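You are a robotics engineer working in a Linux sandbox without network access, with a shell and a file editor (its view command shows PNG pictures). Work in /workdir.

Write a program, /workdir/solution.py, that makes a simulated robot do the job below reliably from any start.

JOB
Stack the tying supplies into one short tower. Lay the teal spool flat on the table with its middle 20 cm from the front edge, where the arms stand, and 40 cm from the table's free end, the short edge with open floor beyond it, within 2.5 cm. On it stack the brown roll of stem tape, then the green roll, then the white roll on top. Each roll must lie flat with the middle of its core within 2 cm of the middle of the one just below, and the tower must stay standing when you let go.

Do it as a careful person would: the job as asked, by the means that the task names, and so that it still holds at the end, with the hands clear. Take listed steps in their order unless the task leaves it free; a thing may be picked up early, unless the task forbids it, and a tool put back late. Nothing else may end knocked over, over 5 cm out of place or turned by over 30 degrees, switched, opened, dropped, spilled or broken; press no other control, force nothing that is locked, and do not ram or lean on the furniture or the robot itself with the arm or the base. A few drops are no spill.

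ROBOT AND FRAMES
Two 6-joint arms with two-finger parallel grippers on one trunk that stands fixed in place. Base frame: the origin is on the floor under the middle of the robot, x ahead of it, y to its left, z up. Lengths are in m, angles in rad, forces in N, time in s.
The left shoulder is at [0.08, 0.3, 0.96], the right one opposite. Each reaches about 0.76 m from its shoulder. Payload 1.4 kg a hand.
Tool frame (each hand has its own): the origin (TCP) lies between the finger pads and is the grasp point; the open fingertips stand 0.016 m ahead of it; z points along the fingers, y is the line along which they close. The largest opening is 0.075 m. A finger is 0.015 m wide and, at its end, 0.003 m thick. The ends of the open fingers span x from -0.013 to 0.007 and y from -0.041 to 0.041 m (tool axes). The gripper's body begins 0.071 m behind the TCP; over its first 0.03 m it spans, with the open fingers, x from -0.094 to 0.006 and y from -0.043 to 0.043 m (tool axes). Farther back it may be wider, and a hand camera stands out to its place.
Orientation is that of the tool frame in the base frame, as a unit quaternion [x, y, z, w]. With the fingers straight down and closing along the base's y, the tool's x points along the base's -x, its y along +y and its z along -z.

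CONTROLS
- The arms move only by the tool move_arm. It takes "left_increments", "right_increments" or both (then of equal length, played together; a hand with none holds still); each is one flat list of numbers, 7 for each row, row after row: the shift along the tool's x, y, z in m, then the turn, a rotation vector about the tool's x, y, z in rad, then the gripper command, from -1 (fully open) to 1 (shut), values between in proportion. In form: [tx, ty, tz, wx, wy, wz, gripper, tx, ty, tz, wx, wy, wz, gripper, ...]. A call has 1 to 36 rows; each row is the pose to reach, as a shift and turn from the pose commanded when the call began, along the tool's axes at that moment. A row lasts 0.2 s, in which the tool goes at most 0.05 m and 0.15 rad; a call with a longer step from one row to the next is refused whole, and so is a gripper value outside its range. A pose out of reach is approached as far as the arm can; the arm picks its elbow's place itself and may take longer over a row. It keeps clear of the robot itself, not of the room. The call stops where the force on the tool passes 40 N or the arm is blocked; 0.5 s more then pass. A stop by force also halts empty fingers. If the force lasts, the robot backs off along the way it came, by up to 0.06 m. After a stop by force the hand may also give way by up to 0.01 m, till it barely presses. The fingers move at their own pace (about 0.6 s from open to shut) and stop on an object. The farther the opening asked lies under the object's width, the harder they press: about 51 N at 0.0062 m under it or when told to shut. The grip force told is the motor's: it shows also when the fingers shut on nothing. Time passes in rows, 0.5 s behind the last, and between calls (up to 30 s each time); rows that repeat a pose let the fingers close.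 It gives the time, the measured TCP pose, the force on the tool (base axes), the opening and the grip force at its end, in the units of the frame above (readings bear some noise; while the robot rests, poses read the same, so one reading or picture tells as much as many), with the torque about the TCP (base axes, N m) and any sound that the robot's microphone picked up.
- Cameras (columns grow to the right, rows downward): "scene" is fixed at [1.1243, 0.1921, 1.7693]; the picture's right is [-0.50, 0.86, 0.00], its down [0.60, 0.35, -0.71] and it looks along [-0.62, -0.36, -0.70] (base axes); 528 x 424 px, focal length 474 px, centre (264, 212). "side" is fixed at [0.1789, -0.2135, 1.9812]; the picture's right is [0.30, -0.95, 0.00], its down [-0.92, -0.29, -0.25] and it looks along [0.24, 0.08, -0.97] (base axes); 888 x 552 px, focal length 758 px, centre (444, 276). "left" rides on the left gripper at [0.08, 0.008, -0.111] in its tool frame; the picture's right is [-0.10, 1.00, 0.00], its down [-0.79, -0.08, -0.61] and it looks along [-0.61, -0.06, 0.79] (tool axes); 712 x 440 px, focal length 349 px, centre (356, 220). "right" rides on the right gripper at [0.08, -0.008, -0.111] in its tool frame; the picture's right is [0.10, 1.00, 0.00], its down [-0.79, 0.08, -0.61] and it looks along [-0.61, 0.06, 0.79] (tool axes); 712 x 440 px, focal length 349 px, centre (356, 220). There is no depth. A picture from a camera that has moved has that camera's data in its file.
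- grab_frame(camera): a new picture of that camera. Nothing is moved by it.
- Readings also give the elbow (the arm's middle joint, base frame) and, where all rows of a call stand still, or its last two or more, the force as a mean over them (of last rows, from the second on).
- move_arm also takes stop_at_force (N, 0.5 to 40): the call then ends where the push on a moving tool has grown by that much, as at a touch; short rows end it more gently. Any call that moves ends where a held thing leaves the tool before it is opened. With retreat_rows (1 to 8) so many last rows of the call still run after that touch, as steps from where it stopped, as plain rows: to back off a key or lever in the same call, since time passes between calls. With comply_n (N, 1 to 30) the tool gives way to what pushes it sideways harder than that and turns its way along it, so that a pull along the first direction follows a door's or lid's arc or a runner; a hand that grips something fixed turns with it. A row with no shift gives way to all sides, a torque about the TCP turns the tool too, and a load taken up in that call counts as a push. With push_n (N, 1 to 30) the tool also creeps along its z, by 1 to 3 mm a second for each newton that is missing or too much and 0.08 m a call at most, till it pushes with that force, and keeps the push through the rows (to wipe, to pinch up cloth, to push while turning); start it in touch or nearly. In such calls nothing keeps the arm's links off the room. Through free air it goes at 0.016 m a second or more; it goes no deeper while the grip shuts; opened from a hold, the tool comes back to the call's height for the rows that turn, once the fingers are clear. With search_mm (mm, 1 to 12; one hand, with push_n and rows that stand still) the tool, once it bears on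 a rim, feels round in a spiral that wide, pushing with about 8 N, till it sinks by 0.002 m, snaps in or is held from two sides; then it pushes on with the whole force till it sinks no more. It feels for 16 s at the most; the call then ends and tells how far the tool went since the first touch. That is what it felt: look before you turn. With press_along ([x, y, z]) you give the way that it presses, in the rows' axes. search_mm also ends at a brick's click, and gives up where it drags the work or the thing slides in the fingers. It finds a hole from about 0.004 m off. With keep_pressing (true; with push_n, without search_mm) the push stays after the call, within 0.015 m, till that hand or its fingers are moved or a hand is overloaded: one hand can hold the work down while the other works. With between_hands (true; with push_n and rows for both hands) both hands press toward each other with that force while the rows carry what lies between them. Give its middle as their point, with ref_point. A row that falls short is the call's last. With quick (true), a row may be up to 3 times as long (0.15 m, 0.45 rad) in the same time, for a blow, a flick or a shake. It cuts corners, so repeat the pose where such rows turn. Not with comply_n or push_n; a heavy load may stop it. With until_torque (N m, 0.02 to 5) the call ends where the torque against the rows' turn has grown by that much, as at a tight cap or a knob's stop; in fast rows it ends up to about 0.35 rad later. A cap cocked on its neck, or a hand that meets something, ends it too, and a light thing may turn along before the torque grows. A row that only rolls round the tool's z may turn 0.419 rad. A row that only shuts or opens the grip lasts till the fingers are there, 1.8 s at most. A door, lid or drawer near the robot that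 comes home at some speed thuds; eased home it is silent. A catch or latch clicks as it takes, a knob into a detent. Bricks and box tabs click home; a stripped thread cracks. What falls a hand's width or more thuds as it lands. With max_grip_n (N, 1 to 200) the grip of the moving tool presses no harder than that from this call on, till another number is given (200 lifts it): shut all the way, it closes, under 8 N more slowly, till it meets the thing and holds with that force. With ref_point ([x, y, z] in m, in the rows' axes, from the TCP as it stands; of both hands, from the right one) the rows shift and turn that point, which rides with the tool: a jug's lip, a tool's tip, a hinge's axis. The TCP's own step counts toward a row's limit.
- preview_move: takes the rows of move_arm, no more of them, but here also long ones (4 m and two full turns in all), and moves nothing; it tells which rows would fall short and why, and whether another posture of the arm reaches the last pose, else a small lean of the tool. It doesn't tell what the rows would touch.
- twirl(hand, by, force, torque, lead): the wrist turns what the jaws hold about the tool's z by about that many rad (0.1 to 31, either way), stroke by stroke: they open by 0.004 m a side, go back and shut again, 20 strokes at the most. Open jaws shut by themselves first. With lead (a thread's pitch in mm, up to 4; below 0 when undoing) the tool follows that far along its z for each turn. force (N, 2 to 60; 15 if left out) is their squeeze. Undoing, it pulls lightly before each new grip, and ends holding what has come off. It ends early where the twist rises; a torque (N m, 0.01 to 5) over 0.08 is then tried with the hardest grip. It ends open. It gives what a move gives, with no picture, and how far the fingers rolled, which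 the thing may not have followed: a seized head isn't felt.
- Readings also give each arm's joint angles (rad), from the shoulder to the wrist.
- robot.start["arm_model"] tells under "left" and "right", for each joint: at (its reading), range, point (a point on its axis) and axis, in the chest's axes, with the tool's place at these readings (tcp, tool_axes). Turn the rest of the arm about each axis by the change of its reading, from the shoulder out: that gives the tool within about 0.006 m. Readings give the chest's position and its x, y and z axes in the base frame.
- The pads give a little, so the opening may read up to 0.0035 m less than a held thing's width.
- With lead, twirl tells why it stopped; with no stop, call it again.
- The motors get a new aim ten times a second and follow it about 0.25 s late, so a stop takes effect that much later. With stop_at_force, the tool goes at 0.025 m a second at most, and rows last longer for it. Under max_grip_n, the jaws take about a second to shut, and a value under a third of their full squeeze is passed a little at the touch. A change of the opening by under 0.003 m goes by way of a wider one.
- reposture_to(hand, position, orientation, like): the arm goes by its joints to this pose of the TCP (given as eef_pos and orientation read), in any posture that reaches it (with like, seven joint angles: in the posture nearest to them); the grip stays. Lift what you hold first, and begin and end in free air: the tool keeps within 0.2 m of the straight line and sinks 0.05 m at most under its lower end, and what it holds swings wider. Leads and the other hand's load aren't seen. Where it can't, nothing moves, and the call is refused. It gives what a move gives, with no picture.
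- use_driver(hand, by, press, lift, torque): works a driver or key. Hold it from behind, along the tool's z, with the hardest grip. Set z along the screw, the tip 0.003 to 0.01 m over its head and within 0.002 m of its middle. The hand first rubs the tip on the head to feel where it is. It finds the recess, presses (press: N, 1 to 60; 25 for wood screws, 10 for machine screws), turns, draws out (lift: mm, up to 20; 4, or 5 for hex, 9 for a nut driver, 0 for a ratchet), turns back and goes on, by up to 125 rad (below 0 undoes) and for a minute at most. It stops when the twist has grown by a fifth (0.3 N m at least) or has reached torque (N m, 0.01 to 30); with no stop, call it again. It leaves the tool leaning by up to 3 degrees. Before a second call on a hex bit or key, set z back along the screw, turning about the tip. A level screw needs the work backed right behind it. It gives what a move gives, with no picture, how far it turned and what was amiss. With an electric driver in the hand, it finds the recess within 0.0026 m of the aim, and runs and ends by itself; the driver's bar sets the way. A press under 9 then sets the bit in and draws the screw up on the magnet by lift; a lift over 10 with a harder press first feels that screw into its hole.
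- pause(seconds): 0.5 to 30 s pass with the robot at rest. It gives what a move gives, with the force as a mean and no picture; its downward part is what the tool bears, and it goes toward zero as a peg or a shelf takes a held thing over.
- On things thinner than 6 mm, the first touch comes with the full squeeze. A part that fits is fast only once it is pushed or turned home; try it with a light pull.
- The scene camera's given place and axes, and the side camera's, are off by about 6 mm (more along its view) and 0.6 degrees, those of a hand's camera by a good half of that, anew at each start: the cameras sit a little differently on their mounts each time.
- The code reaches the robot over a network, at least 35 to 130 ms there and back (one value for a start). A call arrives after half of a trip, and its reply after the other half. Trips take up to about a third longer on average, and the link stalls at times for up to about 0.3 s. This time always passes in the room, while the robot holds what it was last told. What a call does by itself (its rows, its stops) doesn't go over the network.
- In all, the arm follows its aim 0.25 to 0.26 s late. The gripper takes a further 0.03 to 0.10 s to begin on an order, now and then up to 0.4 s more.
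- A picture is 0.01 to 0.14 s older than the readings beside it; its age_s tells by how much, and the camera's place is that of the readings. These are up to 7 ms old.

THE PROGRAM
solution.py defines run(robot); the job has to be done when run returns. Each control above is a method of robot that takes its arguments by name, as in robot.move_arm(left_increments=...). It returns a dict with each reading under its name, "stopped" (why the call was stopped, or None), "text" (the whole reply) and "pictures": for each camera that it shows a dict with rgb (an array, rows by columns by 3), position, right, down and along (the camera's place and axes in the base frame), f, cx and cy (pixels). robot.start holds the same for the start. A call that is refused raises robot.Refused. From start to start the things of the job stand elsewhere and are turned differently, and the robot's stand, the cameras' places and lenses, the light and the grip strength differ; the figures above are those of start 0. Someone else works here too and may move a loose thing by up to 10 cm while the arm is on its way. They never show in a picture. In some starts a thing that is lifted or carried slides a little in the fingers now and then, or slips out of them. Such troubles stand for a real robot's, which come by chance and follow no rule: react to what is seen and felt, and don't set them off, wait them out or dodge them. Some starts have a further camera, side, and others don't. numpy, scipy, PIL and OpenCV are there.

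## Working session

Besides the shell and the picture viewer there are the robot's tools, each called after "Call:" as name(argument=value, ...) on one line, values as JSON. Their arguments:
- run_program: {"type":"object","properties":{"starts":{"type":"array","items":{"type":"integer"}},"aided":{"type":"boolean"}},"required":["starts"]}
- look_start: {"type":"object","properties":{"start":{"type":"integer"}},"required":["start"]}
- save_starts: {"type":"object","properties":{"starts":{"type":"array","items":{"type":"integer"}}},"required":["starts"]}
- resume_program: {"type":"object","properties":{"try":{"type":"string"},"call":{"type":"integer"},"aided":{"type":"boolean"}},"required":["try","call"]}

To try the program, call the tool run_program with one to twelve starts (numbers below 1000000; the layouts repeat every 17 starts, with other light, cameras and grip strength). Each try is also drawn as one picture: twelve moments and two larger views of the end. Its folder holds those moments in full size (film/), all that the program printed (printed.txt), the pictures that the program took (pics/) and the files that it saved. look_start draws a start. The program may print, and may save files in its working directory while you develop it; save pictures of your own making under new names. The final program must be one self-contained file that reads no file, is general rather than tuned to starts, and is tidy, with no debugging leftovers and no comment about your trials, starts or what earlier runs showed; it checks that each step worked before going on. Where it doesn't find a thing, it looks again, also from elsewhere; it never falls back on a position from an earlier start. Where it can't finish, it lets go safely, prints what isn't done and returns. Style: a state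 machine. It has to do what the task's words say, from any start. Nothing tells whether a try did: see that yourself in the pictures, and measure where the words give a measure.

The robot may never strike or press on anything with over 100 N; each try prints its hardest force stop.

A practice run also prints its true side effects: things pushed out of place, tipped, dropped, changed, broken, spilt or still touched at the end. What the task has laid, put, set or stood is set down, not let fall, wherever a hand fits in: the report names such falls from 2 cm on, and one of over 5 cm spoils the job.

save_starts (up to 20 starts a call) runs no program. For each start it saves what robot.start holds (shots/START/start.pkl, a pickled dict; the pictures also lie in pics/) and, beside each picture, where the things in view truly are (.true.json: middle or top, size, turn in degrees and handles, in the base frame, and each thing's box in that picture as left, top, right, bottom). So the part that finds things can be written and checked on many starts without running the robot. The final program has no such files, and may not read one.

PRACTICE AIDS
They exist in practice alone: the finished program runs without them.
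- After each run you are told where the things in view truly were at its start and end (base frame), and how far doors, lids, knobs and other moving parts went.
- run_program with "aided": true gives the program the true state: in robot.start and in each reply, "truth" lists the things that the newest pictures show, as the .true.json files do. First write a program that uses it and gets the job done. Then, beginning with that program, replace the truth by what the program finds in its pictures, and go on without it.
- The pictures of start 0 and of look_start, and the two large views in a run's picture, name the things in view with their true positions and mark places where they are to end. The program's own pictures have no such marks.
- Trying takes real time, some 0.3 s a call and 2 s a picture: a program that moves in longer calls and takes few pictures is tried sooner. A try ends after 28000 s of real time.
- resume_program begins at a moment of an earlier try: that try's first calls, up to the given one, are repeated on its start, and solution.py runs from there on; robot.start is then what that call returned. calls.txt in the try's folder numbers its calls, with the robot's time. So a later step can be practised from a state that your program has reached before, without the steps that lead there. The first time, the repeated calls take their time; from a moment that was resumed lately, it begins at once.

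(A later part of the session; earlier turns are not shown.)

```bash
        return hand_axes(yaw, np.clip(level_lean, min(least, LEANS[-1]) if least > LEANS[0] else np.radians(20), LEANS[-1]))

    def tip_for(self, foot, axes):
        """Where the fingertips are when the held roll's lowest point is level with foot and its middle over it."""
        roll = Disc(ROLL, axes @ (self.load.top - TIP), axes @ self.load.normal)
        return foot - roll.bottom + ROLL.radius * np.sin(roll.slope) * UP

    def check_load(self):
        """See how the roll sits in the fingers now. Returns the view with the roll masked."""
        kind, arm = self.step.kind, self.step.arm
        view = arm.look()
        roll = self.grips_roll(arm) and (follow_disc(view, self.held())
                                         or find_near_disc(view, kind, self.held(), 0.03, self.height))
        if not roll:
            raise Trouble(f"the {NAMES[kind]} isn't in the fingers as it was")
        self.note_load(roll)
        return view.without([roll], 0.002)

    def set_down(self, foot, axes):
        """Lower the held roll straight onto foot, let go and rise."""
        kind, arm = self.step.kind, self.step.arm
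        tip = self.tip_for(foot, axes)
        arm.settle(tip + 0.01 * UP, axes, tolerance=0.0025)
        for _ in range(2):
            if arm.tip[2] > tip[2] + 0.0005:
                arm.go((at_height(arm.tip, tip[2] - 0.002), axes), pace=0.005, onward=True)
        self.things[kind] = Disc(ROLL, at_height(self.held().top, foot[2] + ROLL.height), UP)
        self.load = None
        arm.set_grip(OPEN)
        arm.go((arm.tip + 0.028 * UP - 0.01 * facing(axes), axes), pace=0.01)

    # ------------------------------------------------------------ INSPECT

    def inspect(self):
        self.read_tower(self.step.arm)
        return State.SURVEY

    def read_tower(self, arm):
        """Measure from near how the rolls lie on the spool; forget what isn't there."""
        spool = replace(self.things["spool"], covered=True)
        summit = at_height(spool.top, self.summit())
        self.hover(arm, summit, arm.axes_towards(summit))
        view = arm.look()
        seen = find_near_disc(view, "spool", spool, 0.06, self.height)
        if seen is None:
            self.things = {kind: disc for kind, disc in self.things.items() if kind not in ("spool", *self.raised())}
            return
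        view.line_up(seen, spool)
        covered = False
        for kind in [kind for kind in STACK_ORDER if kind not in self.things] + self.raised()[::-1]:
            known = self.things.pop(kind, None)
            if covered and known:
                roll = follow_covered_disc(view, known) or known
                roll = replace(roll, covered=False)
            else:
                roll = find_near_disc(view, kind, known or Disc(ROLL, summit, UP), 0.09, self.height)
            if roll:
                self.things[kind] = self.seated(roll)
                covered |= apart(roll.top, spool.top) < 0.05 and roll.bottom[2] > spool.top[2]+ 0.004
                view = view.without([roll], 0.001)

    def seated(self, roll):
        """A roll that lies nearly flat, put exactly on the nearest level that there is to lie on."""
        levels = self.height + np.array([0.0, ROLL.height, *(SPOOL.height + ROLL.height * np.arange(3))])
        if roll.slope > FLAT:
            return roll
        return Disc(ROLL, at_height(roll.top, levels[np.abs(levels - roll.bottom[2]).argmin()] + ROLL.height), UP)

    # ------------------------------------------------------------ moving and looking with the hands

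    def nearest_arm(self, point):
        return min(self.arms, key=lambda arm: apart(arm.pivot, point))

    def rise(self, arm):
        climb = self.height + TRAVEL_HEIGHT - arm.tip[2]
        if climb > 0.02:
            first = min(climb, 0.03)
            back = heading(arm.bearing(arm.tip)) * (1.0 if apart(arm.tip, arm.pivot) > 0.4 else 0.2)
            arm.go((arm.tip + first * (UP - 0.3 * back), arm.axes), (arm.tip + climb * (UP - 0.6 * back), arm.axes),
                   pace=0.025)

    def park(self, *arms):
        for arm in arms:
            yaw = arm.outward * np.radians(40)
            tip = at_height(arm.pivot + 0.27 * heading(yaw), self.height + TRAVEL_HEIGHT + 0.015)
            if np.linalg.norm(arm.tip - tip) > 0.06:
                self.rise(arm)
                arm.go((tip, hand_axes(yaw, np.radians(30))), pace=0.045)

    def make_way(self, arm):
        self.park(*(other for other in self.arms if other is not arm))

    def hover(self, arm, point, axes):
        """Bring the hand to where its camera has a good look at this point."""
        height = max(point[2] + 0.047, self.summit() + 0.035)
        tip = at_height(point - (height - point[2] - 0.007) * facing(axes), height)
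        if apart(arm.tip, tip) > 0.07:
            self.make_way(arm)
            self.rise(arm)
            entry = at_height(tip - 0.04 * facing(axes), max(self.height + TRAVEL_HEIGHT, height))
            arm.go((entry, axes), pace=0.045)
        arm.go((tip, axes), pace=0.025)

    def sight(self, axes):
        """Hover by the step's thing and line the arm up with it. Returns False if it lies at another slope or height."""
        kind, arm = self.step.kind, self.step.arm
        known = self.things[kind]
        self.hover(arm, known.top, axes)
        seen = find_near_disc(arm.look(), kind, known, 0.055, self.height)
        self.misses[kind] = 0 if seen else self.misses[kind] + 1
        if seen is None:
            raise Trouble(f"the {NAMES[kind]} isn't where it was")
        if (arm.corrected and kind != "spool"
                and (angle_between(seen.normal, known.normal) > FLAT or abs(seen.top[2] - known.top[2]) > 0.009)):
            self.things[kind] = self.seated(seen)
            if np.linalg.norm(self.things[kind].top[2] - known.top[2]) > 0.002 or self.things[kind].slope > FLAT:
                return False
        first_look = not any(other.corrected for other in self.arms)
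        arm.correct(seen, known)
        if first_look:
            for other in self.arms:
                other.bias = at_height(arm.bias, other.bias[2])
        elif apart(seen.top, known.top) > 0.025:
            raise Trouble(f"the {NAMES[kind]} has been moved")
        return True

    def track(self):
        """Line the arm up with the step's thing once more, from closer."""
        kind, arm = self.step.kind, self.step.arm
        seen = follow_disc(arm.look(), self.things[kind])
        if seen is None:
            raise Trouble(f"the {NAMES[kind]} has been moved")
        arm.correct(seen, self.things[kind])

    # ------------------------------------------------------------ RECOVER and the end

    def recover(self):
        """Set down a roll that is still held; else open the hand and rise."""
        if self.load and self.grips_roll(self.step.arm):
            return State.SET_ASIDE
        if self.load:
            self.things.pop(self.step.kind, None)
            self.load = None
        for arm in self.arms:
            if self.grips_roll(arm) or arm.opening > 0.02:
                arm.set_grip(OPEN)
            self.rise(arm)
            if arm.grip == SHUT:
                arm.set_grip(OPEN)
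        return State.SURVEY

    def let_go(self):
        """Lower whatever is still held until it rests, and get the hands clear."""
        try:
            if self.load and self.grips_roll(self.step.arm):
                bottom = self.held().bottom
                under = [disc.top[2] for disc in self.others(self.step.kind)
                         if apart(disc.top, bottom) < disc.shape.radius + ROLL.radius]
                self.set_down(at_height(bottom, max([self.height] + under)), self.step.arm.axes)
            self.recover()
            self.park(*self.arms)
        except (Trouble, self.robot.Refused) as trouble:
            print(f"Couldn't get the hands clear: {trouble}")

    def report(self):
        known = self.bench is not None and "spool" in self.things
        tower = self.tower(CORE_LIMIT) if known else []
        undone = [f"the {NAMES[kind]} isn't stacked" for kind in STACK_ORDER if kind not in tower]
        if not known or apart(self.things["spool"].top, self.bench.spot) > SPOT_LIMIT:
            undone.insert(0, "the spool isn't on its spot")
        print(f"Not done: {'; '.join(undone)}." if undone else "Done: the tower stands on its spot.")


def run(robot):
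    Job(robot).run()
E
python3 - <<'E'
p='/workdir/src/b_vision.py'
s=open(p).read()
s=s.replace('''    def slide_to_height(self, point, z):
        """The point at height z that shows at the same pixel."""
        return self.origin + (point - self.origin) * (z - self.origin[2]) / (point[2] - self.origin[2])
''','''    def without(self, discs, margin):
        """The same view with these discs masked."""
        view = copy(self)
        for disc in discs:
            view.hide(disc.corners(margin))
        return view
''')
open(p,'w').write(s)
p='/workdir/src/a_head.py'
s=open(p).read()
s=s.replace('from dataclasses import','from copy import copy\nfrom dataclasses import')
s=s.replace('''
# Lightness, red''','''NAMES = {"spool": "spool", "brown": "brown roll", "green": "green roll", "white": "white roll"}

# Lightness, red''')
open(p,'w').write(s)
E
cat > dev/hooks.py <<'E'


# ================================================================ development hooks
import pickle as _pickle, time as _time
np.set_printoptions(precision=4, suppress=True, linewidth=200)
_LOG, _CALLS, _PICS = [], [], []
_print = print
def _log(*a): _LOG.append(" ".join(str(x) for x in a))
def print(*a): _print(*a); _log(*a)
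def _mm(v): return (np.asarray(v) * 1e3).round(1)
def _wrap_state(name):
    f = getattr(Job, name)
    def g(self):
        _log("==", name, self.step and (self.step.kind, self.step.arm.side), "t", max(a.reading["time_s"] for a in self.arms))
        r = f(self)
        if name in ("survey", "inspect"):
            _log("   things", {k: (d.top.round(4).tolist(), round(float(np.degrees(d.slope)), 1)) for k, d in self.things.items()}, "spot", self.bench and self.bench.spot)
        if name == "decide" and self.step and self.step.route is not None and r is State.SLIDE:
            _log("   route", self.step.kind, self.step.route[::max(1, len(self.step.route) // 6), :2].round(3).tolist(), self.step.route[-1])
        if name == "decide" and r is State.PICK:
            a = self.step.axes; _log("   grip yaw off %.0f lean %.0f" % (np.degrees(np.arctan2(facing(a)[1], facing(a)[0]) - self.step.arm.bearing(self.things[self.step.kind].top)), np.degrees(angle_between(a[:, 2], -UP))))
        return r
    setattr(Job, name, g)
for _n in "survey decide slide pick stack set_aside inspect recover".split(): _wrap_state(_n)
_send = Arm.send
def _send2(self, path, **o):
    try: return _send(self, path, **o)
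    finally:
        want = path[-1][0] + self.bias + self.level @ path[-1][1] @ TIP
        extra = [l for l in self.reading["text"].split("\n") if not l.startswith(("left_", "right_", "chest", "time", "left joints", "right joints"))]
        _log("     ", self.side[0], len(path), "t", self.reading["time_s"], "tip", self.tip, "lag", _mm(self.tip - want), "F", self.read("contact_force"), "op", self.opening, *extra)
Arm.send = _send2
_view_init = View.__init__
def _view_init2(self, picture):
    _view_init(self, picture); self.number = len(_PICS); _PICS.append({k: v for k, v in picture.items()})
View.__init__ = _view_init2
def _wrap_fit(name, pos):
    f = globals()[name]
    def g(view, *a):
        r = f(view, *a); d = a[pos]
        _CALLS.append((name, view.number, view.origin.copy(), view.axes.copy(), np.packbits(view.open), [(vars(x) | {"shape": x.shape == ROLL}) if isinstance(x, Disc) else x for x in a], r and (vars(r) | {"shape": r.shape == ROLL})))
        _log("    *", len(_CALLS) - 1, name, "pic", view.number, a[0] if pos else "", "None" if r is None else "d %s slope %.1f q %.2f" % (_mm(r.top - d.top), np.degrees(angle_between(r.normal, d.normal)), r.quality))
        return r
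    globals()[name] = g
_wrap_fit("find_near_disc", 1); _wrap_fit("follow_disc", 0); _wrap_fit("follow_covered_disc", 0)
_way = Job.way_to_spot
def _way2(self, view):
    r = _way(self, view); _log("   way", view.number, np.array(r)); return r
Job.way_to_spot = _way2
def run(robot):
    job = Job(robot)
    if NO_SIDE: job.cameras = ["scene"]
    try: job.run()
    finally:
        _log("bias", [(_mm(a.bias), a.camera_error is not None and _mm(a.camera_error)) for a in job.arms])
        open("log.txt", "w").write("\n".join(_LOG) + "\n")
        _pickle.dump((_PICS, _CALLS), open("dump.pkl", "wb"))
E
cat > build.sh <<'E'
#!/bin/sh
# usage: build.sh [dev [noside]]
cd /workdir
cat src/a_head.py src/b_vision.py src/c_arm.py src/d_plan.py src/e_job.py > solution.py
if [ "$1" = dev ]; then cat dev/hooks.py >> solution.py; if [ "$2" = noside ]; then echo "NO_SIDE = True" >> solution.py; else echo "NO_SIDE = False" >> solution.py; fi; fi
python3 -c "import solution" && wc -l solution.py; rm -rf __pycache__
E
chmod +x build.sh; ./build.sh dev; python3 -m pyflakes solution.py 2>&1 | head
```

```text
1375 solution.py
python3.13: No module named pyflakes
```

Call:
run_program(starts=[102,103,108])

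```text
start 102: the program ran to its end; ended at 528 s after 358 calls; force stops 0; side effects: none; picture: runs/007_start102/film.png
truly, at the start (base frame, m): trim spool middle [0.467, 0.115, 0.91], turned -16.0 degrees; bouquet table top [0.63, -0.1, 0.9], turned -90.0 degrees; stem tape middle [0.417, -0.154, 0.906], turned 16.0 degrees; stem tape middle [0.408, -0.019, 0.906], turned 93.0 degrees; stem tape middle [0.513, -0.162, 0.906], turned 95.0 degrees; aspidistra leaf middle [0.449, -0.395, 0.909], turned -85.0 degrees; leaf shine spray middle [0.652, -0.28, 1.012], turned 110.0 degrees; leaf shine spray trigger middle [0.662, -0.309, 1.08], turned to -0.0 degrees (shut 0.0, open 20.0)
truly, at the end (base frame, m): trim spool middle [0.566, -0.048, 0.91], turned -29.0 degrees; bouquet table top [0.63, -0.1, 0.9], turned -90.0 degrees; stem tape middle [0.498, 0.049, 0.906], turned 71.0 degrees; stem tape middle [0.5, 0.051, 0.919], turned 94.0 degrees; stem tape middle [0.513, -0.162, 0.906], turned 95.0 degrees; aspidistra leaf middle [0.449, -0.395, 0.909], turned -85.0 degrees
truly, parts that move: leaf shine spray trigger turns from 0 (shut) to 20 (open) degrees: -0 at the start, -0 to -0 on the way, -0 at the end
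Setback in PICK: the brown roll isn't where it was
Setback in PICK: the brown roll isn't where it was
Setback in PICK: the brown roll isn't where it was
Setback in PICK: the brown roll isn't where it was
Setback in PICK: the brown roll isn't where it was
Setback in PICK: the brown roll isn't where it was
Setback in PICK: the brown roll isn't where it was
Setback in PICK: the brown roll isn't where it was
Setback in PICK: the brown roll isn't where it was
Setback in PICK: the brown roll isn't where it was
Setback in PICK: the brown roll isn't where it was
Setback in PICK: the brown roll has been moved
Not done: the brown roll isn't stacked; the green roll isn't stacked; the white roll isn't stacked.

start 103: the program ran to its end; ended at 283 s after 204 calls; force stops 0; side effects: none; picture: runs/007_start103/film.png
truly, at the start (base frame, m): trim spool middle [0.47, 0.157, 0.91], turned -90.0 degrees; bouquet table top [0.63, -0.1, 0.9], turned -90.0 degrees; stem tape middle [0.414, -0.04, 0.906], turned -144.0 degrees; stem tape middle [0.528, 0.048, 0.906], turned 95.0 degrees; stem tape middle [0.52, -0.153, 0.906], turned -90.0 degrees; aspidistra leaf middle [0.487, -0.358, 0.909], turned -85.0 degrees; leaf shine spray middle [0.69, -0.243, 1.012], turned 110.0 degrees; leaf shine spray trigger middle [0.7, -0.272, 1.08], turned to -0.0 degrees (shut 0.0, open 20.0)
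truly, at the end (base frame, m): trim spool middle [0.559, -0.043, 0.91], turned -115.0 degrees; bouquet table top [0.63, -0.1, 0.9], turned -90.0 degrees; stem tape middle [0.559, -0.043, 0.926], turned -153.0 degrees; stem tape middle [0.561, -0.043, 0.939], turned 89.0 degrees; stem tape middle [0.563, -0.043, 0.952], turned -80.0 degrees; aspidistra leaf middle [0.487, -0.358, 0.909], turned -85.0 degrees
truly, parts that move: leaf shine spray trigger turns from 0 (shut) to 20 (open) degrees: -0 at the start, -0 to -0 on the way, -0 at the end
Setback in SLIDE: the spool didn't follow the fingertips
Setback in SLIDE: the spool didn't follow the fingertips
Setback in SLIDE: the spool didn't follow the fingertips
Done: the tower stands on its spot.

start 108: the program ran to its end; ended at 998 s after 641 calls; force stops 0; side effects: none; picture: runs/007_start108/film.png
truly, at the start (base frame, m): trim spool middle [0.506, 0.213, 0.91], turned -4.0 degrees; bouquet table top [0.73, 0.0, 0.9], turned -90.0 degrees; stem tape middle [0.501, -0.008, 0.906], turned -158.0 degrees; stem tape middle [0.545, 0.088, 0.906], turned 82.0 degrees; stem tape middle [0.589, -0.09, 0.906], turned -90.0 degrees; aspidistra leaf middle [0.556, -0.295, 0.909], turned -85.0 degrees; leaf shine spray middle [0.759, -0.18, 1.012], turned 110.0 degrees; leaf shine spray trigger middle [0.769, -0.209, 1.08], turned to -0.0 degrees (shut 0.0, open 20.0)
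truly, at the end (base frame, m): trim spool middle [0.661, 0.054, 0.91], turned -15.0 degrees; bouquet table top [0.73, 0.0, 0.9], turned -90.0 degrees; stem tape middle [0.663, 0.044, 0.926], turned -140.0 degrees; stem tape middle [0.663, 0.051, 0.939], turned 127.0 degrees; stem tape middle [0.668, 0.048, 0.952], turned -86.0 degrees; aspidistra leaf middle [0.556, -0.295, 0.909], turned -85.0 degrees
truly, parts that move: leaf shine spray trigger turns from 0 (shut) to 20 (open) degrees: -0 at the start, -0 to -0 on the way, -0 at the end
Setback in SLIDE: the spool didn't follow the fingertips
Setback in SURVEY: can't find: green
Setback in SLIDE: the white roll isn't where it was
Setback in SURVEY: can't find: green
Setback in SLIDE: the white roll isn't where it was
Setback in SLIDE: the left hand is held up
Setback in SURVEY: can't find: green
Setback in SLIDE: the green roll didn't follow the fingertips
Setback in STACK: the left hand is held up
Setback in SURVEY: can't find: green
Setback in SLIDE: the white roll isn't where it was
Setback in SURVEY: can't find: green
Not done: the brown roll isn't stacked; the green roll isn't stacked; the white roll isn't stacked.
```

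```bash
cd /workdir && grep -v "^      [lr] " runs/007_start102/log.txt | cut -c1-260 | head -75
```

```text
== survey None t 0.0
   way 0 [ 0.0933 -0.1609 -0.0015  1.    ]
   way 1 [ 0.091  -0.1588 -0.0022  1.    ]
   things {'spool': ([0.4739, 0.1236, 0.919], 0.0), 'brown': ([0.4235, -0.1469, 0.9127], 0.0), 'green': ([0.4146, -0.0115, 0.9127], 0.0), 'white': ([0.5196, -0.1533, 0.9127], 0.0)} spot [ 0.5658 -0.0364  0.9   ]
== decide None t 8.3
   route spool [[0.476, 0.124], [0.476, 0.109], [0.491, 0.084], [0.506, 0.069], [0.521, 0.039], [0.536, 0.009], [0.551, -0.016], [0.566, -0.036]] [ 0.5658 -0.0364  0.9   ]
== slide ('spool', 'right') t 8.3
    * 0 find_near_disc pic 2 spool d [ -5.6 -14.6  -5.5] slope 2.1 q 0.97
    * 1 follow_disc pic 3  d [ 1.9 -1.7  0.2] slope 0.0 q 0.98
    * 2 follow_disc pic 4  d [-0.1 -0.2  0.4] slope 0.0 q 0.97
    * 3 follow_disc pic 5  d [ 0.4  0.7 -0.4] slope 0.0 q 0.98
    * 4 follow_disc pic 6  d [-1.9  4.7 -1.2] slope 0.3 q 0.98
    * 5 follow_disc pic 7  d [-2.6  4.8 -1.2] slope 0.3 q 0.98
== survey ('spool', 'right') t 39.3
   things {'spool': ([0.5707, -0.0355, 0.919], 0.0), 'brown': ([0.4234, -0.1469, 0.9127], 0.0), 'green': ([0.4151, -0.0114, 0.9127], 0.0), 'white': ([0.5197, -0.1533, 0.9127], 0.0)} spot [ 0.5658 -0.0364  0.9   ]
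== decide ('spool', 'right') t 43.5
   grip yaw off -0 lean 33
== pick ('brown', 'right') t 43.5
    * 6 find_near_disc pic 10 brown d [-3.8  6.7 -4.1] slope 0.7 q 0.90
    * 7 follow_disc pic 11  d [-0.7 -1.4  0.8] slope 0.1 q 0.85
    * 8 follow_disc pic 12  d [ 0.5 -0.8  0.1] slope 0.0 q 0.86
== stack ('brown', 'right') t 58.0
    * 9 follow_disc pic 13  d [1.1 0.7 0.4] slope 0.1 q 0.89
    * 10 follow_disc pic 14  d [-0.5  0.2 -0.4] slope 0.2 q 0.92
    * 11 find_near_disc pic 14 spool d [-0.9 -0.2  1.5] slope 0.4 q 0.96
== inspect ('brown', 'right') t 71.8
    * 12 find_near_disc pic 15 spool d [ 0.6 -0.9  0.7] slope 0.0 q 0.88
    * 13 find_near_disc pic 15 brown d [ 0.7  0.7 -0.5] slope 0.2 q 0.92
   things {'spool': ([0.5707, -0.0355, 0.919], 0.0), 'green': ([0.4151, -0.0114, 0.9127], 0.0), 'white': ([0.5197, -0.1533, 0.9127], 0.0), 'brown': ([0.5739, -0.0347, 0.9317], 0.0)} spot [ 0.5658 -0.0364  0.9   ]
== survey ('brown', 'right') t 72.8
   things {'spool': ([0.7811, -0.1805, 0.919], 0.0), 'brown': ([0.5713, -0.0325, 0.9127], 0.0), 'green': ([0.4151, -0.0113, 0.9127], 0.0), 'white': ([0.5197, -0.1533, 0.9127], 0.0)} spot [ 0.5658 -0.0364  0.9   ]
== decide ('brown', 'right') t 78.0
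   route brown [[0.571, -0.031], [0.556, -0.046], [0.531, -0.061], [0.511, -0.071], [0.496, -0.071], [0.476, -0.076], [0.456, -0.091], [0.436, -0.106]] [ 0.4357 -0.1062  0.9   ]
== slide ('brown', 'right') t 78.0
    * 14 find_near_disc pic 18 brown d [ 3.3 -2.7 18.6] slope 0.2 q 0.89
== decide ('brown', 'right') t 84.5
   grip yaw off -20 lean 33
== pick ('brown', 'right') t 84.5
    * 15 find_near_disc pic 19 brown d [ 0.4 -1.3  0.3] slope 0.4 q 0.95
    * 16 follow_disc pic 20  d [ 0.7 -2.5  0.2] slope 0.1 q 0.92
    * 17 follow_disc pic 21  d [0.3 0.1 0.2] slope 0.3 q 0.87
== set_aside ('brown', 'right') t 94.5
    * 18 follow_disc pic 22  d [-1.3 -1.8 -4. ] slope 0.4 q 0.94
== survey ('brown', 'right') t 106.6
   things {'spool': ([0.5707, -0.0352, 0.919], 0.0), 'brown': ([0.5041, 0.0598, 0.9127], 0.0), 'green': ([0.4151, -0.0113, 0.9127], 0.0), 'white': ([0.5197, -0.1533, 0.9127], 0.0)} spot [ 0.5658 -0.0364  0.9   ]
== decide ('brown', 'right') t 111.1
   grip yaw off -0 lean 33
== pick ('brown', 'right') t 111.1
    * 19 find_near_disc pic 25 brown d [ 0.3  2.3 -0.2] slope 0.3 q 0.93
    * 20 follow_disc pic 26  d [-0.6 -0.6  0.4] slope 0.1 q 0.89
    * 21 follow_disc pic 27  d [ 1.  -0.2 -0.2] slope 0.3 q 0.86
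== stack ('brown', 'right') t 125.8
    * 22 follow_disc pic 28  d [-0.2 -0.   0.4] slope 0.1 q 0.91
    * 23 follow_disc pic 29  d [ 0.1 -0.  -0.3] slope 0.1 q 0.92
    * 24 find_near_disc pic 29 spool d [-0.6 -1.4 -0.1] slope 0.8 q 0.93
== inspect ('brown', 'right') t 138.9
    * 25 find_near_disc pic 30 spool d [-0.   0.2 -0.4] slope 0.0 q 0.89
    * 26 find_near_disc pic 30 brown d [ 0.1  1.1 -0.3] slope 0.2 q 0.89
   things {'spool': ([0.5707, -0.0352, 0.919], 0.0), 'green': ([0.4151, -0.0113, 0.9127], 0.0), 'white': ([0.5197, -0.1533, 0.9127], 0.0), 'brown': ([0.5734, -0.0331, 0.9317], 0.0)} spot [ 0.5658 -0.0364  0.9   ]
== survey ('brown', 'right') t 139.9
   things {'spool': ([0.7811, -0.1805, 0.919], 0.0), 'brown': ([0.571, -0.0312, 0.9127], 0.0), 'green': ([0.4152, -0.0113, 0.9127], 0.0), 'white': ([0.5197, -0.1533, 0.9127], 0.0)} spot [ 0.5658 -0.0364  0.9   ]
== decide ('brown', 'right') t 145.1
   route brown [[0.571, -0.031], [0.546, -0.051], [0.526, -0.071], [0.501, -0.076], [0.481, -0.076], [0.456, -0.091]] [ 0.4357 -0.1062  0.9   ]
== slide ('brown', 'right') t 145.1
    * 27 find_near_disc pic 33 brown d [ 1.9 -0.1 18. ] slope 0.2 q 0.90
== decide ('brown', 'right') t 152.8
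   grip yaw off -20 lean 33
== pick ('brown', 'right') t 152.8
    * 28 find_near_disc pic 34 brown d [ 0.2 -0.6 -0.6] slope 0.3 q 0.96
    * 29 follow_disc pic 35  d [ 0.6 -2.4  0.2] slope 0.1 q 0.92
    * 30 follow_disc pic 36  d [-0.5  0.   0.4] slope 0.5 q 0.87
== set_aside ('brown', 'right') t 162.9
    * 31 follow_disc pic 37  d [-0.9 -1.2 -0.1] slope 1.9 q 0.85
== survey ('brown', 'right') t 177.7
   things {'spool': ([0.5706, -0.035, 0.919], 0.0), 'brown': ([0.5021, 0.055, 0.9127], 0.0), 'green': ([0.4077, -0.0137, 0.9127], 0.0), 'white': ([0.5197, -0.1533, 0.9127], 0.0)} spot [ 0.5658 -0.0364  0.9   ]
```

```bash
cd /workdir && cut -c1-220 runs/007_start103/log.txt | head -48
```

```text
== survey None t 0.0
      l 7 t 2.1 tip [0.2832 0.2981 0.9972] lag [-0.9  0.3 -2.8] F [-2.  -0.8 -3.3] op 0.0751
      l 8 t 4.3 tip [0.2656 0.4747 1.0157] lag [-1.1  1.2  0.7] F [0.5 0.8 1.4] op 0.0751
      r 7 t 6.3 tip [ 0.2853 -0.3004  0.9962] lag [-0.8  0.1 -3.8] F [-0.1 -0.4 -2.1] op 0.0752
      r 8 t 8.5 tip [ 0.2663 -0.4742  1.0154] lag [-0.3 -0.6  0.4] F [ 3.  -2.5  3.3] op 0.0752
   way 0 [ 0.0905 -0.2026 -0.0019  1.    ]
   way 1 [0.0896    nan 0.0077    nan]
      l 9 t 15.9 tip [0.2764 0.2209 1.0797] lag [-0.1  1.  -0.3] F [-2.4  1.5 -5. ] op 0.0751
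    * 0 find_near_disc pic 2 spool d [ 5.3  9.8 -0.9] slope 2.0 q 0.98
   way 2 [ 0.0908 -0.2012  0.0272  1.    ]
      l 9 t 20.3 tip [0.2665 0.4714 1.0165] lag [-0.1 -2.1  1.5] F [2.3 1.5 4.2] op 0.0751
   things {'spool': ([0.4641, 0.1505, 0.919], 0.0), 'brown': ([0.4085, -0.0463, 0.9127], 0.0), 'green': ([0.5225, 0.0414, 0.9127], 0.0), 'white': ([0.514, -0.1576, 0.9127], 0.0)} spot [ 0.5544 -0.0515  0.9   ]
== decide None t 20.3
   route spool [[0.465, 0.149], [0.515, 0.154], [0.575, 0.138], [0.625, 0.083], [0.63, 0.033], [0.604, -0.032]] [ 0.5544 -0.0515  0.9   ]
== slide ('spool', 'left') t 20.3
      l 9 t 27.9 tip [0.3858 0.1807 0.9983] lag [-3.3  2.5 -1.7] F [-2.3  0.8  0.4] op 0.0751
      l 3 t 29.1 tip [0.4223 0.1676 0.9648] lag [-4.3  3.2 -1.2] F [-4.4  1.  -2.4] op 0.0751
    * 1 find_near_disc pic 5 spool d [ 6.3  6.7 -0.4] slope 1.8 q 0.94
      l 2 t 34.0 tip [0.4184 0.1575 0.9669] lag [-1.3  1.1  0.8] F [-0.8  0.5 -1.2] op 0.0
      l 4 t 35.5 tip [0.4572 0.152  0.9305] lag [-5.   0.7 -0.5] F [-6.1  0.6 -2.5] op 0.0
      l 1 t 36.3 tip [0.4635 0.1507 0.9315] lag [-3.6  0.1  0. ] F [-5.2  1.4 -1.7] op 0.0
    * 2 follow_disc pic 6  d [-0.1 -1.5 -0.7] slope 0.1 q 0.94
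      l 1 t 37.4 tip [0.4621 0.1518 0.9245] lag [-0.1  0.6  1.5] F [ 1.  -0.8  1.6] op 0.0
      l 1 t 38.2 tip [0.4629 0.1509 0.9244] lag [0.5 0.2 2.9] F [1.7 0.1 2. ] op 0.0
      l 1 t 39.0 tip [0.4609 0.1515 0.921 ] lag [-0.9  0.5  0.9] F [ 2.1 -0.8  1.3] op 0.0
      l 1 t 39.8 tip [0.4612 0.1525 0.921 ] lag [-1.9  1.7 -1.1] F [-5.8  2.  -3.6] op 0.0
      l 1 t 40.6 tip [0.4627 0.1507 0.9237] lag [-1.4  1.2 -0.3] F [-6.6  1.8 -3.2] op 0.0
    * 3 follow_disc pic 7  d [-0.6 -1.7  0.1] slope 0.0 q 0.92
      l 3 t 42.2 tip [0.4644 0.1514 0.9187] lag [0.8 1.3 6.3] F [0.4 0.5 1.6] op 0.0
      l 2 t 43.2 tip [0.4634 0.151  0.9132] lag [1.9 1.1 7.5] F [2.3 0.  2.8] op 0.0
    * 4 follow_disc pic 8  d [ 0.4 -0.9  0. ] slope 0.0 q 0.98
      l 36 t 51.4 tip [0.6278 0.0352 0.9082] lag [-0.1  3.1  3.7] F [-5.6  2.9  0. ] op 0.0
      l 17 t 55.4 tip [ 0.5621 -0.0541  0.9037] lag [ 9.4 -1.4 -0.9] F [ 4.7 -2.6  0.6] op 0.0
    * 5 follow_disc pic 9  None
Setback in SLIDE: the spool didn't follow the fingertips
== recover ('spool', 'left') t 55.4
      l 6 t 57.5 tip [ 0.5173 -0.0216  0.9953] lag [ 2.4 -0.8 -4.7] F [10.2 -6.   3.5] op 0.0
      l 2 t 59.8 tip [ 0.5178 -0.0212  0.9948] lag [ 2.9 -0.4 -5.2] F [-0.4  0.  -0.2] op 0.075
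      r 2 t 60.8 tip [ 0.2583 -0.4822  1.0144] lag [-1.4 -0.1 -0.6] F [ 1.  -0.5  0.9] op 0.0752
== survey ('spool', 'left') t 60.8
      l 13 t 64.0 tip [0.2654 0.4729 1.0133] lag [-1.2 -0.7 -1.7] F [-0.6 -1.9 -3.3] op 0.075
   things {'spool': ([0.6096, 0.1045, 0.919], 0.0), 'brown': ([0.4084, -0.0463, 0.9127], 0.0), 'green': ([0.523, 0.0414, 0.9127], 0.0), 'white': ([0.514, -0.1576, 0.9127], 0.0)} spot [ 0.5544 -0.0515  0.9   ]
== decide ('spool', 'left') t 64.0
   route spool [[0.61, 0.103], [0.63, 0.068], [0.63, 0.043], [0.63, 0.018], [0.609, -0.027], [0.579, -0.052]] [ 0.5544 -0.0515  0.9   ]
== slide ('spool', 'left') t 64.0
      l 10 t 70.0 tip [0.5325 0.1322 1.003 ] lag [-1.7  0.8  3. ] F [-10.8   3.3  -5.7] op 0.075
      l 3 t 71.2 tip [0.5678 0.12   0.968 ] lag [-4.   2.1  2. ] F [-10.9   4.3  -3.3] op 0.075
    * 6 find_near_disc pic 12 spool d [0.5 3.2 0.9] slope 0.1 q 0.94
```

```bash
cd /workdir && grep -v "^      [lr] " runs/007_start102/log.txt | cut -c1-260 | sed -n 76,112p
```

```text
== decide ('brown', 'right') t 182.2
   grip yaw off 0 lean 33
== pick ('brown', 'right') t 182.2
    * 32 find_near_disc pic 40 brown d [ 0.6  5.  -1.2] slope 0.6 q 0.90
    * 33 follow_disc pic 41  d [-1.1 -0.5  1. ] slope 0.4 q 0.86
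    * 34 follow_disc pic 42  d [ 0.1 -0.2  0.4] slope 0.0 q 0.89
== stack ('brown', 'right') t 196.9
    * 35 follow_disc pic 43  d [ 0.1 -0.5 -0.2] slope 0.1 q 0.90
    * 36 follow_disc pic 44  d [ 0.3  0.  -0.2] slope 0.1 q 0.93
    * 37 find_near_disc pic 44 spool d [ 2.6 -6.4 -0.3] slope 0.5 q 0.93
== inspect ('brown', 'right') t 207.5
    * 38 find_near_disc pic 45 spool d [0.2 0.  0.3] slope 0.2 q 0.89
    * 39 find_near_disc pic 45 brown d [ 0.1  0.4 -0.5] slope 0.3 q 0.89
   things {'spool': ([0.5706, -0.035, 0.919], 0.0), 'green': ([0.4077, -0.0137, 0.9127], 0.0), 'white': ([0.5197, -0.1533, 0.9127], 0.0), 'brown': ([0.5701, -0.034, 0.9317], 0.0)} spot [ 0.5658 -0.0364  0.9   ]
== survey ('brown', 'right') t 208.5
   things {'spool': ([0.5734, -0.0397, 0.919], 0.0), 'brown': ([0.573, -0.0386, 0.9317], 0.0), 'green': ([0.4077, -0.0137, 0.9127], 0.0), 'white': ([0.5197, -0.1533, 0.9127], 0.0)} spot [ 0.5658 -0.0364  0.9   ]
== decide ('brown', 'right') t 214.0
   grip yaw off 0 lean 33
== pick ('green', 'right') t 214.0
    * 40 find_near_disc pic 48 green d [-2.1  7.3 -2.8] slope 0.5 q 0.89
    * 41 follow_disc pic 49  d [-1.4 -1.9  1.1] slope 0.5 q 0.91
    * 42 follow_disc pic 50  d [ 0.6 -0.5  0.7] slope 0.1 q 0.85
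== stack ('green', 'right') t 228.8
    * 43 follow_disc pic 51  d [-0.5  0.3  0.4] slope 0.4 q 0.91
    * 44 follow_disc pic 52  d [ 0.6 -0.  -0.2] slope 0.2 q 0.91
    * 45 find_near_disc pic 52 spool d [ 0.8 -0.7  0.8] slope 0.8 q 0.88
== inspect ('green', 'right') t 240.9
    * 46 find_near_disc pic 53 spool d [-0.1  0.5 -0.2] slope 0.1 q 0.87
    * 47 find_near_disc pic 53 green d [0.6 0.3 0. ] slope 0.2 q 0.85
    * 48 follow_covered_disc pic 53  d [-0.5 -0.4 -0. ] slope 0.0 q 0.96
   things {'spool': ([0.5734, -0.0397, 0.919], 0.0), 'white': ([0.5197, -0.1533, 0.9127], 0.0), 'green': ([0.5753, -0.0379, 0.9444], 0.0), 'brown': ([0.5724, -0.039, 0.9317], 0.0)} spot [ 0.5658 -0.0364  0.9   ]
== survey ('green', 'right') t 241.9
   things {'spool': ([0.7811, -0.1805, 0.919], 0.0), 'brown': ([0.096, 0.2712, 0.9127], 0.0), 'green': ([0.5704, -0.0325, 0.9127], 0.0), 'white': ([0.5197, -0.1533, 0.9127], 0.0)} spot [ 0.5658 -0.0364  0.9   ]
== decide ('green', 'right') t 246.1
   route green [[0.571, -0.031], [0.551, -0.046], [0.521, -0.061], [0.501, -0.066], [0.486, -0.066], [0.471, -0.066]] [ 0.4558 -0.0712  0.9   ]
== slide ('green', 'right') t 246.1
    * 49 find_near_disc pic 56 green d [ 3.3 -2.1 31.4] slope 0.2 q 0.83
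```

```bash
cd /workdir && grep -v "^      [lr] " runs/007_start108/log.txt | grep -v "follow_disc.*q 0.[89]" | cut -c1-250 | head -90
```

```text
== survey None t 0.0
   way 0 [ 0.1543 -0.1617 -0.0012  1.    ]
   way 1 [ 0.154  -0.1587 -0.0079  1.    ]
   things {'spool': ([0.5046, 0.2167, 0.919], 0.0), 'brown': ([0.4991, -0.0046, 0.9127], 0.0), 'green': ([0.5427, 0.0919, 0.9127], 0.0), 'white': ([0.5874, -0.0853, 0.9127], 0.0)} spot [0.6585 0.0563 0.9   ]
== decide None t 8.4
   route spool [[0.504, 0.216], [0.529, 0.216], [0.569, 0.201], [0.614, 0.176], [0.639, 0.141], [0.654, 0.101], [0.654, 0.076]] [0.6585 0.0563 0.9   ]
== slide ('spool', 'left') t 8.4
    * 0 find_near_disc pic 2 spool d [-0.2 -8.4 -2.8] slope 2.8 q 0.94
    * 4 follow_disc pic 6  None
Setback in SLIDE: the spool didn't follow the fingertips
== recover ('spool', 'left') t 37.6
== survey ('spool', 'left') t 42.0
   things {'spool': ([0.6583, 0.0906, 0.919], 0.0), 'brown': ([0.4992, -0.0046, 0.9127], 0.0), 'green': ([0.543, 0.0914, 0.9127], 0.0), 'white': ([0.5874, -0.0853, 0.9127], 0.0)} spot [0.6585 0.0563 0.9   ]
== decide ('spool', 'left') t 45.0
   route spool [[0.659, 0.091], [0.659, 0.086], [0.659, 0.081], [0.659, 0.076], [0.659, 0.071], [0.659, 0.066], [0.659, 0.061], [0.659, 0.056]] [0.6585 0.0563 0.9   ]
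== slide ('spool', 'left') t 45.0
    * 5 find_near_disc pic 9 spool d [ 0.8 -1.2  0.3] slope 0.8 q 0.94
== survey ('spool', 'left') t 72.5
   things {'spool': ([0.6595, 0.0575, 0.919], 0.0), 'brown': ([0.4992, -0.0046, 0.9127], 0.0), 'green': ([0.543, 0.0914, 0.9127], 0.0), 'white': ([0.5874, -0.0853, 0.9127], 0.0)} spot [0.6585 0.0563 0.9   ]
== decide ('spool', 'left') t 76.9
   grip yaw off 0 lean 44
== pick ('brown', 'left') t 76.9
    * 11 find_near_disc pic 17 brown d [-3.6 -5.8 -3.7] slope 0.8 q 0.87
    * 12 follow_disc pic 18  d [1.5 1.  0.5] slope 0.3 q 0.79
    * 14 follow_disc pic 20  d [-0.1  1.8  0.9] slope 0.2 q 0.79
== stack ('brown', 'left') t 94.0
    * 17 find_near_disc pic 22 spool d [-0.2 -1.8  0.4] slope 0.6 q 0.96
== inspect ('brown', 'left') t 107.0
    * 18 find_near_disc pic 23 spool d [-0.7 -2.4  0.9] slope 0.1 q 0.96
    * 19 find_near_disc pic 23 brown d [ 1.9 -0.8 -0.4] slope 0.2 q 0.88
   things {'spool': ([0.6595, 0.0575, 0.919], 0.0), 'green': ([0.543, 0.0914, 0.9127], 0.0), 'white': ([0.5874, -0.0853, 0.9127], 0.0), 'brown': ([0.6615, 0.0557, 0.9317], 0.0)} spot [0.6585 0.0563 0.9   ]
== survey ('brown', 'left') t 107.9
   things {'spool': ([0.6594, 0.0577, 0.919], 0.0), 'brown': ([0.6614, 0.056, 0.9317], 0.0), 'green': ([0.543, 0.0913, 0.9127], 0.0), 'white': ([0.5874, -0.0852, 0.9127], 0.0)} spot [0.6585 0.0563 0.9   ]
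== decide ('brown', 'left') t 113.6
   grip yaw off 0 lean 46
== pick ('green', 'left') t 113.6
    * 20 find_near_disc pic 26 green d [-0.7 -6.  -2.2] slope 0.3 q 0.86
    * 22 follow_disc pic 28  d [0.5 2.8 0.1] slope 0.0 q 0.79
== stack ('green', 'left') t 133.6
    * 24 follow_disc pic 30  d [-1.3 -0.9 -0.3] slope 0.3 q 0.75
    * 26 find_near_disc pic 31 spool d [-0.1 -0.6  0.4] slope 0.6 q 0.93
== inspect ('green', 'left') t 146.3
    * 27 find_near_disc pic 32 spool d [-1.1 -2.3  1. ] slope 0.1 q 0.87
    * 28 find_near_disc pic 32 green d [ 1.4 -0.8  0.7] slope 0.2 q 0.85
    * 29 follow_covered_disc pic 32  d [-0.9  0.5 -0. ] slope 0.0 q 0.86
   things {'spool': ([0.6594, 0.0577, 0.919], 0.0), 'white': ([0.5874, -0.0852, 0.9127], 0.0), 'green': ([0.6666, 0.0532, 0.9444], 0.0), 'brown': ([0.6605, 0.0564, 0.9317], 0.0)} spot [0.6585 0.0563 0.9   ]
== survey ('green', 'left') t 147.5
   things {'spool': ([0.6596, 0.0575, 0.919], 0.0), 'green': ([0.6668, 0.0531, 0.9444], 0.0), 'brown': ([0.0893, 0.2673, 0.9127], 0.0), 'white': ([0.5874, -0.0853, 0.9127], 0.0)} spot [0.6585 0.0563 0.9   ]
== decide ('green', 'left') t 151.8
   route green [[0.669, 0.051], [0.669, 0.036], [0.658, 0.011], [0.643, -0.014], [0.623, -0.024], [0.593, -0.009], [0.568, 0.001]] [0.5485 0.0114 0.9   ]
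== slide ('green', 'left') t 151.8
    * 30 find_near_disc pic 35 green d [-0.6 -0.7  0.5] slope 0.3 q 0.85
    * 31 follow_disc pic 36  d [ 0.2 -0.   0.6] slope 0.7 q 0.79
    * 32 follow_disc pic 37  d [-0.6 -0.2  0.2] slope 0.1 q 0.79
    * 33 follow_disc pic 38  d [0.  0.6 0.4] slope 0.4 q 0.78
    * 35 follow_disc pic 40  d [12.4 -4.4 -2.5] slope 1.2 q 0.77
== survey ('green', 'left') t 182.8
    * 36 find_near_disc pic 43 spool d [-1.4 -3.3 -2.1] slope 0.1 q 0.93
    * 37 find_near_disc pic 43 brown d [ 2.1 -1.8 12.3] slope 0.1 q 0.89
   things {'spool': ([0.6595, 0.0576, 0.919], 0.0), 'green': ([0.5468, 0.0141, 0.9127], 0.0), 'white': ([0.5873, -0.0853, 0.9127], 0.0), 'brown': ([0.6616, 0.0558, 0.9317], 0.0)} spot [0.6585 0.0563 0.9   ]
== decide ('green', 'left') t 194.0
   grip yaw off 0 lean 46
== pick ('green', 'left') t 194.0
    * 38 find_near_disc pic 44 green d [-1.2 -4.1 -4. ] slope 0.6 q 0.87
    * 40 follow_disc pic 46  d [-0.4  3.8  1. ] slope 0.3 q 0.74
    * 41 follow_disc pic 47  d [0.6 1.5 0.3] slope 0.0 q 0.74
== stack ('green', 'left') t 211.4
    * 44 find_near_disc pic 49 spool d [-0.3 -1.5  0. ] slope 0.4 q 0.94
== inspect ('green', 'left') t 224.1
    * 45 find_near_disc pic 50 spool d [-0.8 -2.1  1. ] slope 0.1 q 0.89
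    * 46 find_near_disc pic 50 green d [ 1.1 -0.4  0.7] slope 0.3 q 0.87
    * 47 follow_covered_disc pic 50  d [-0.8  0.3 -0. ] slope 0.0 q 0.89
   things {'spool': ([0.6595, 0.0576, 0.919], 0.0), 'white': ([0.5873, -0.0853, 0.9127], 0.0), 'green': ([0.6663, 0.0531, 0.9444], 0.0), 'brown': ([0.6608, 0.0561, 0.9317], 0.0)} spot [0.6585 0.0563 0.9   ]
== survey ('green', 'left') t 225.1
   things {'spool': ([0.6595, 0.0576, 0.919], 0.0), 'green': ([0.6664, 0.0531, 0.9444], 0.0), 'brown': ([0.6609, 0.0561, 0.9317], 0.0), 'white': ([0.5874, -0.0853, 0.9127], 0.0)} spot [0.6585 0.0563 0.9   ]
== decide ('green', 'left') t 229.6
   grip yaw off 0 lean 48
== pick ('white', 'left') t 229.6
    * 48 find_near_disc pic 53 white d [-4.  -4.   0.2] slope 0.3 q 0.78
    * 49 follow_disc pic 54  d [2.2 1.8 0.4] slope 0.1 q 0.73
== stack ('white', 'left') t 250.6
    * 53 follow_disc pic 58  d [-0.9 -1.2  0.4] slope 0.2 q 0.70
    * 54 find_near_disc pic 58 spool d [ 1.  -2.  -0.5] slope 0.5 q 0.92
== inspect ('white', 'left') t 263.4
    * 55 find_near_disc pic 59 spool None
   things {} spot [0.6585 0.0563 0.9   ]
== survey ('white', 'left') t 264.6
    * 56 find_near_disc pic 62 spool d [-2.  -3.4 -0.7] slope 0.1 q 0.96
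    * 57 find_near_disc pic 62 brown None
    * 58 find_near_disc pic 62 green None
```

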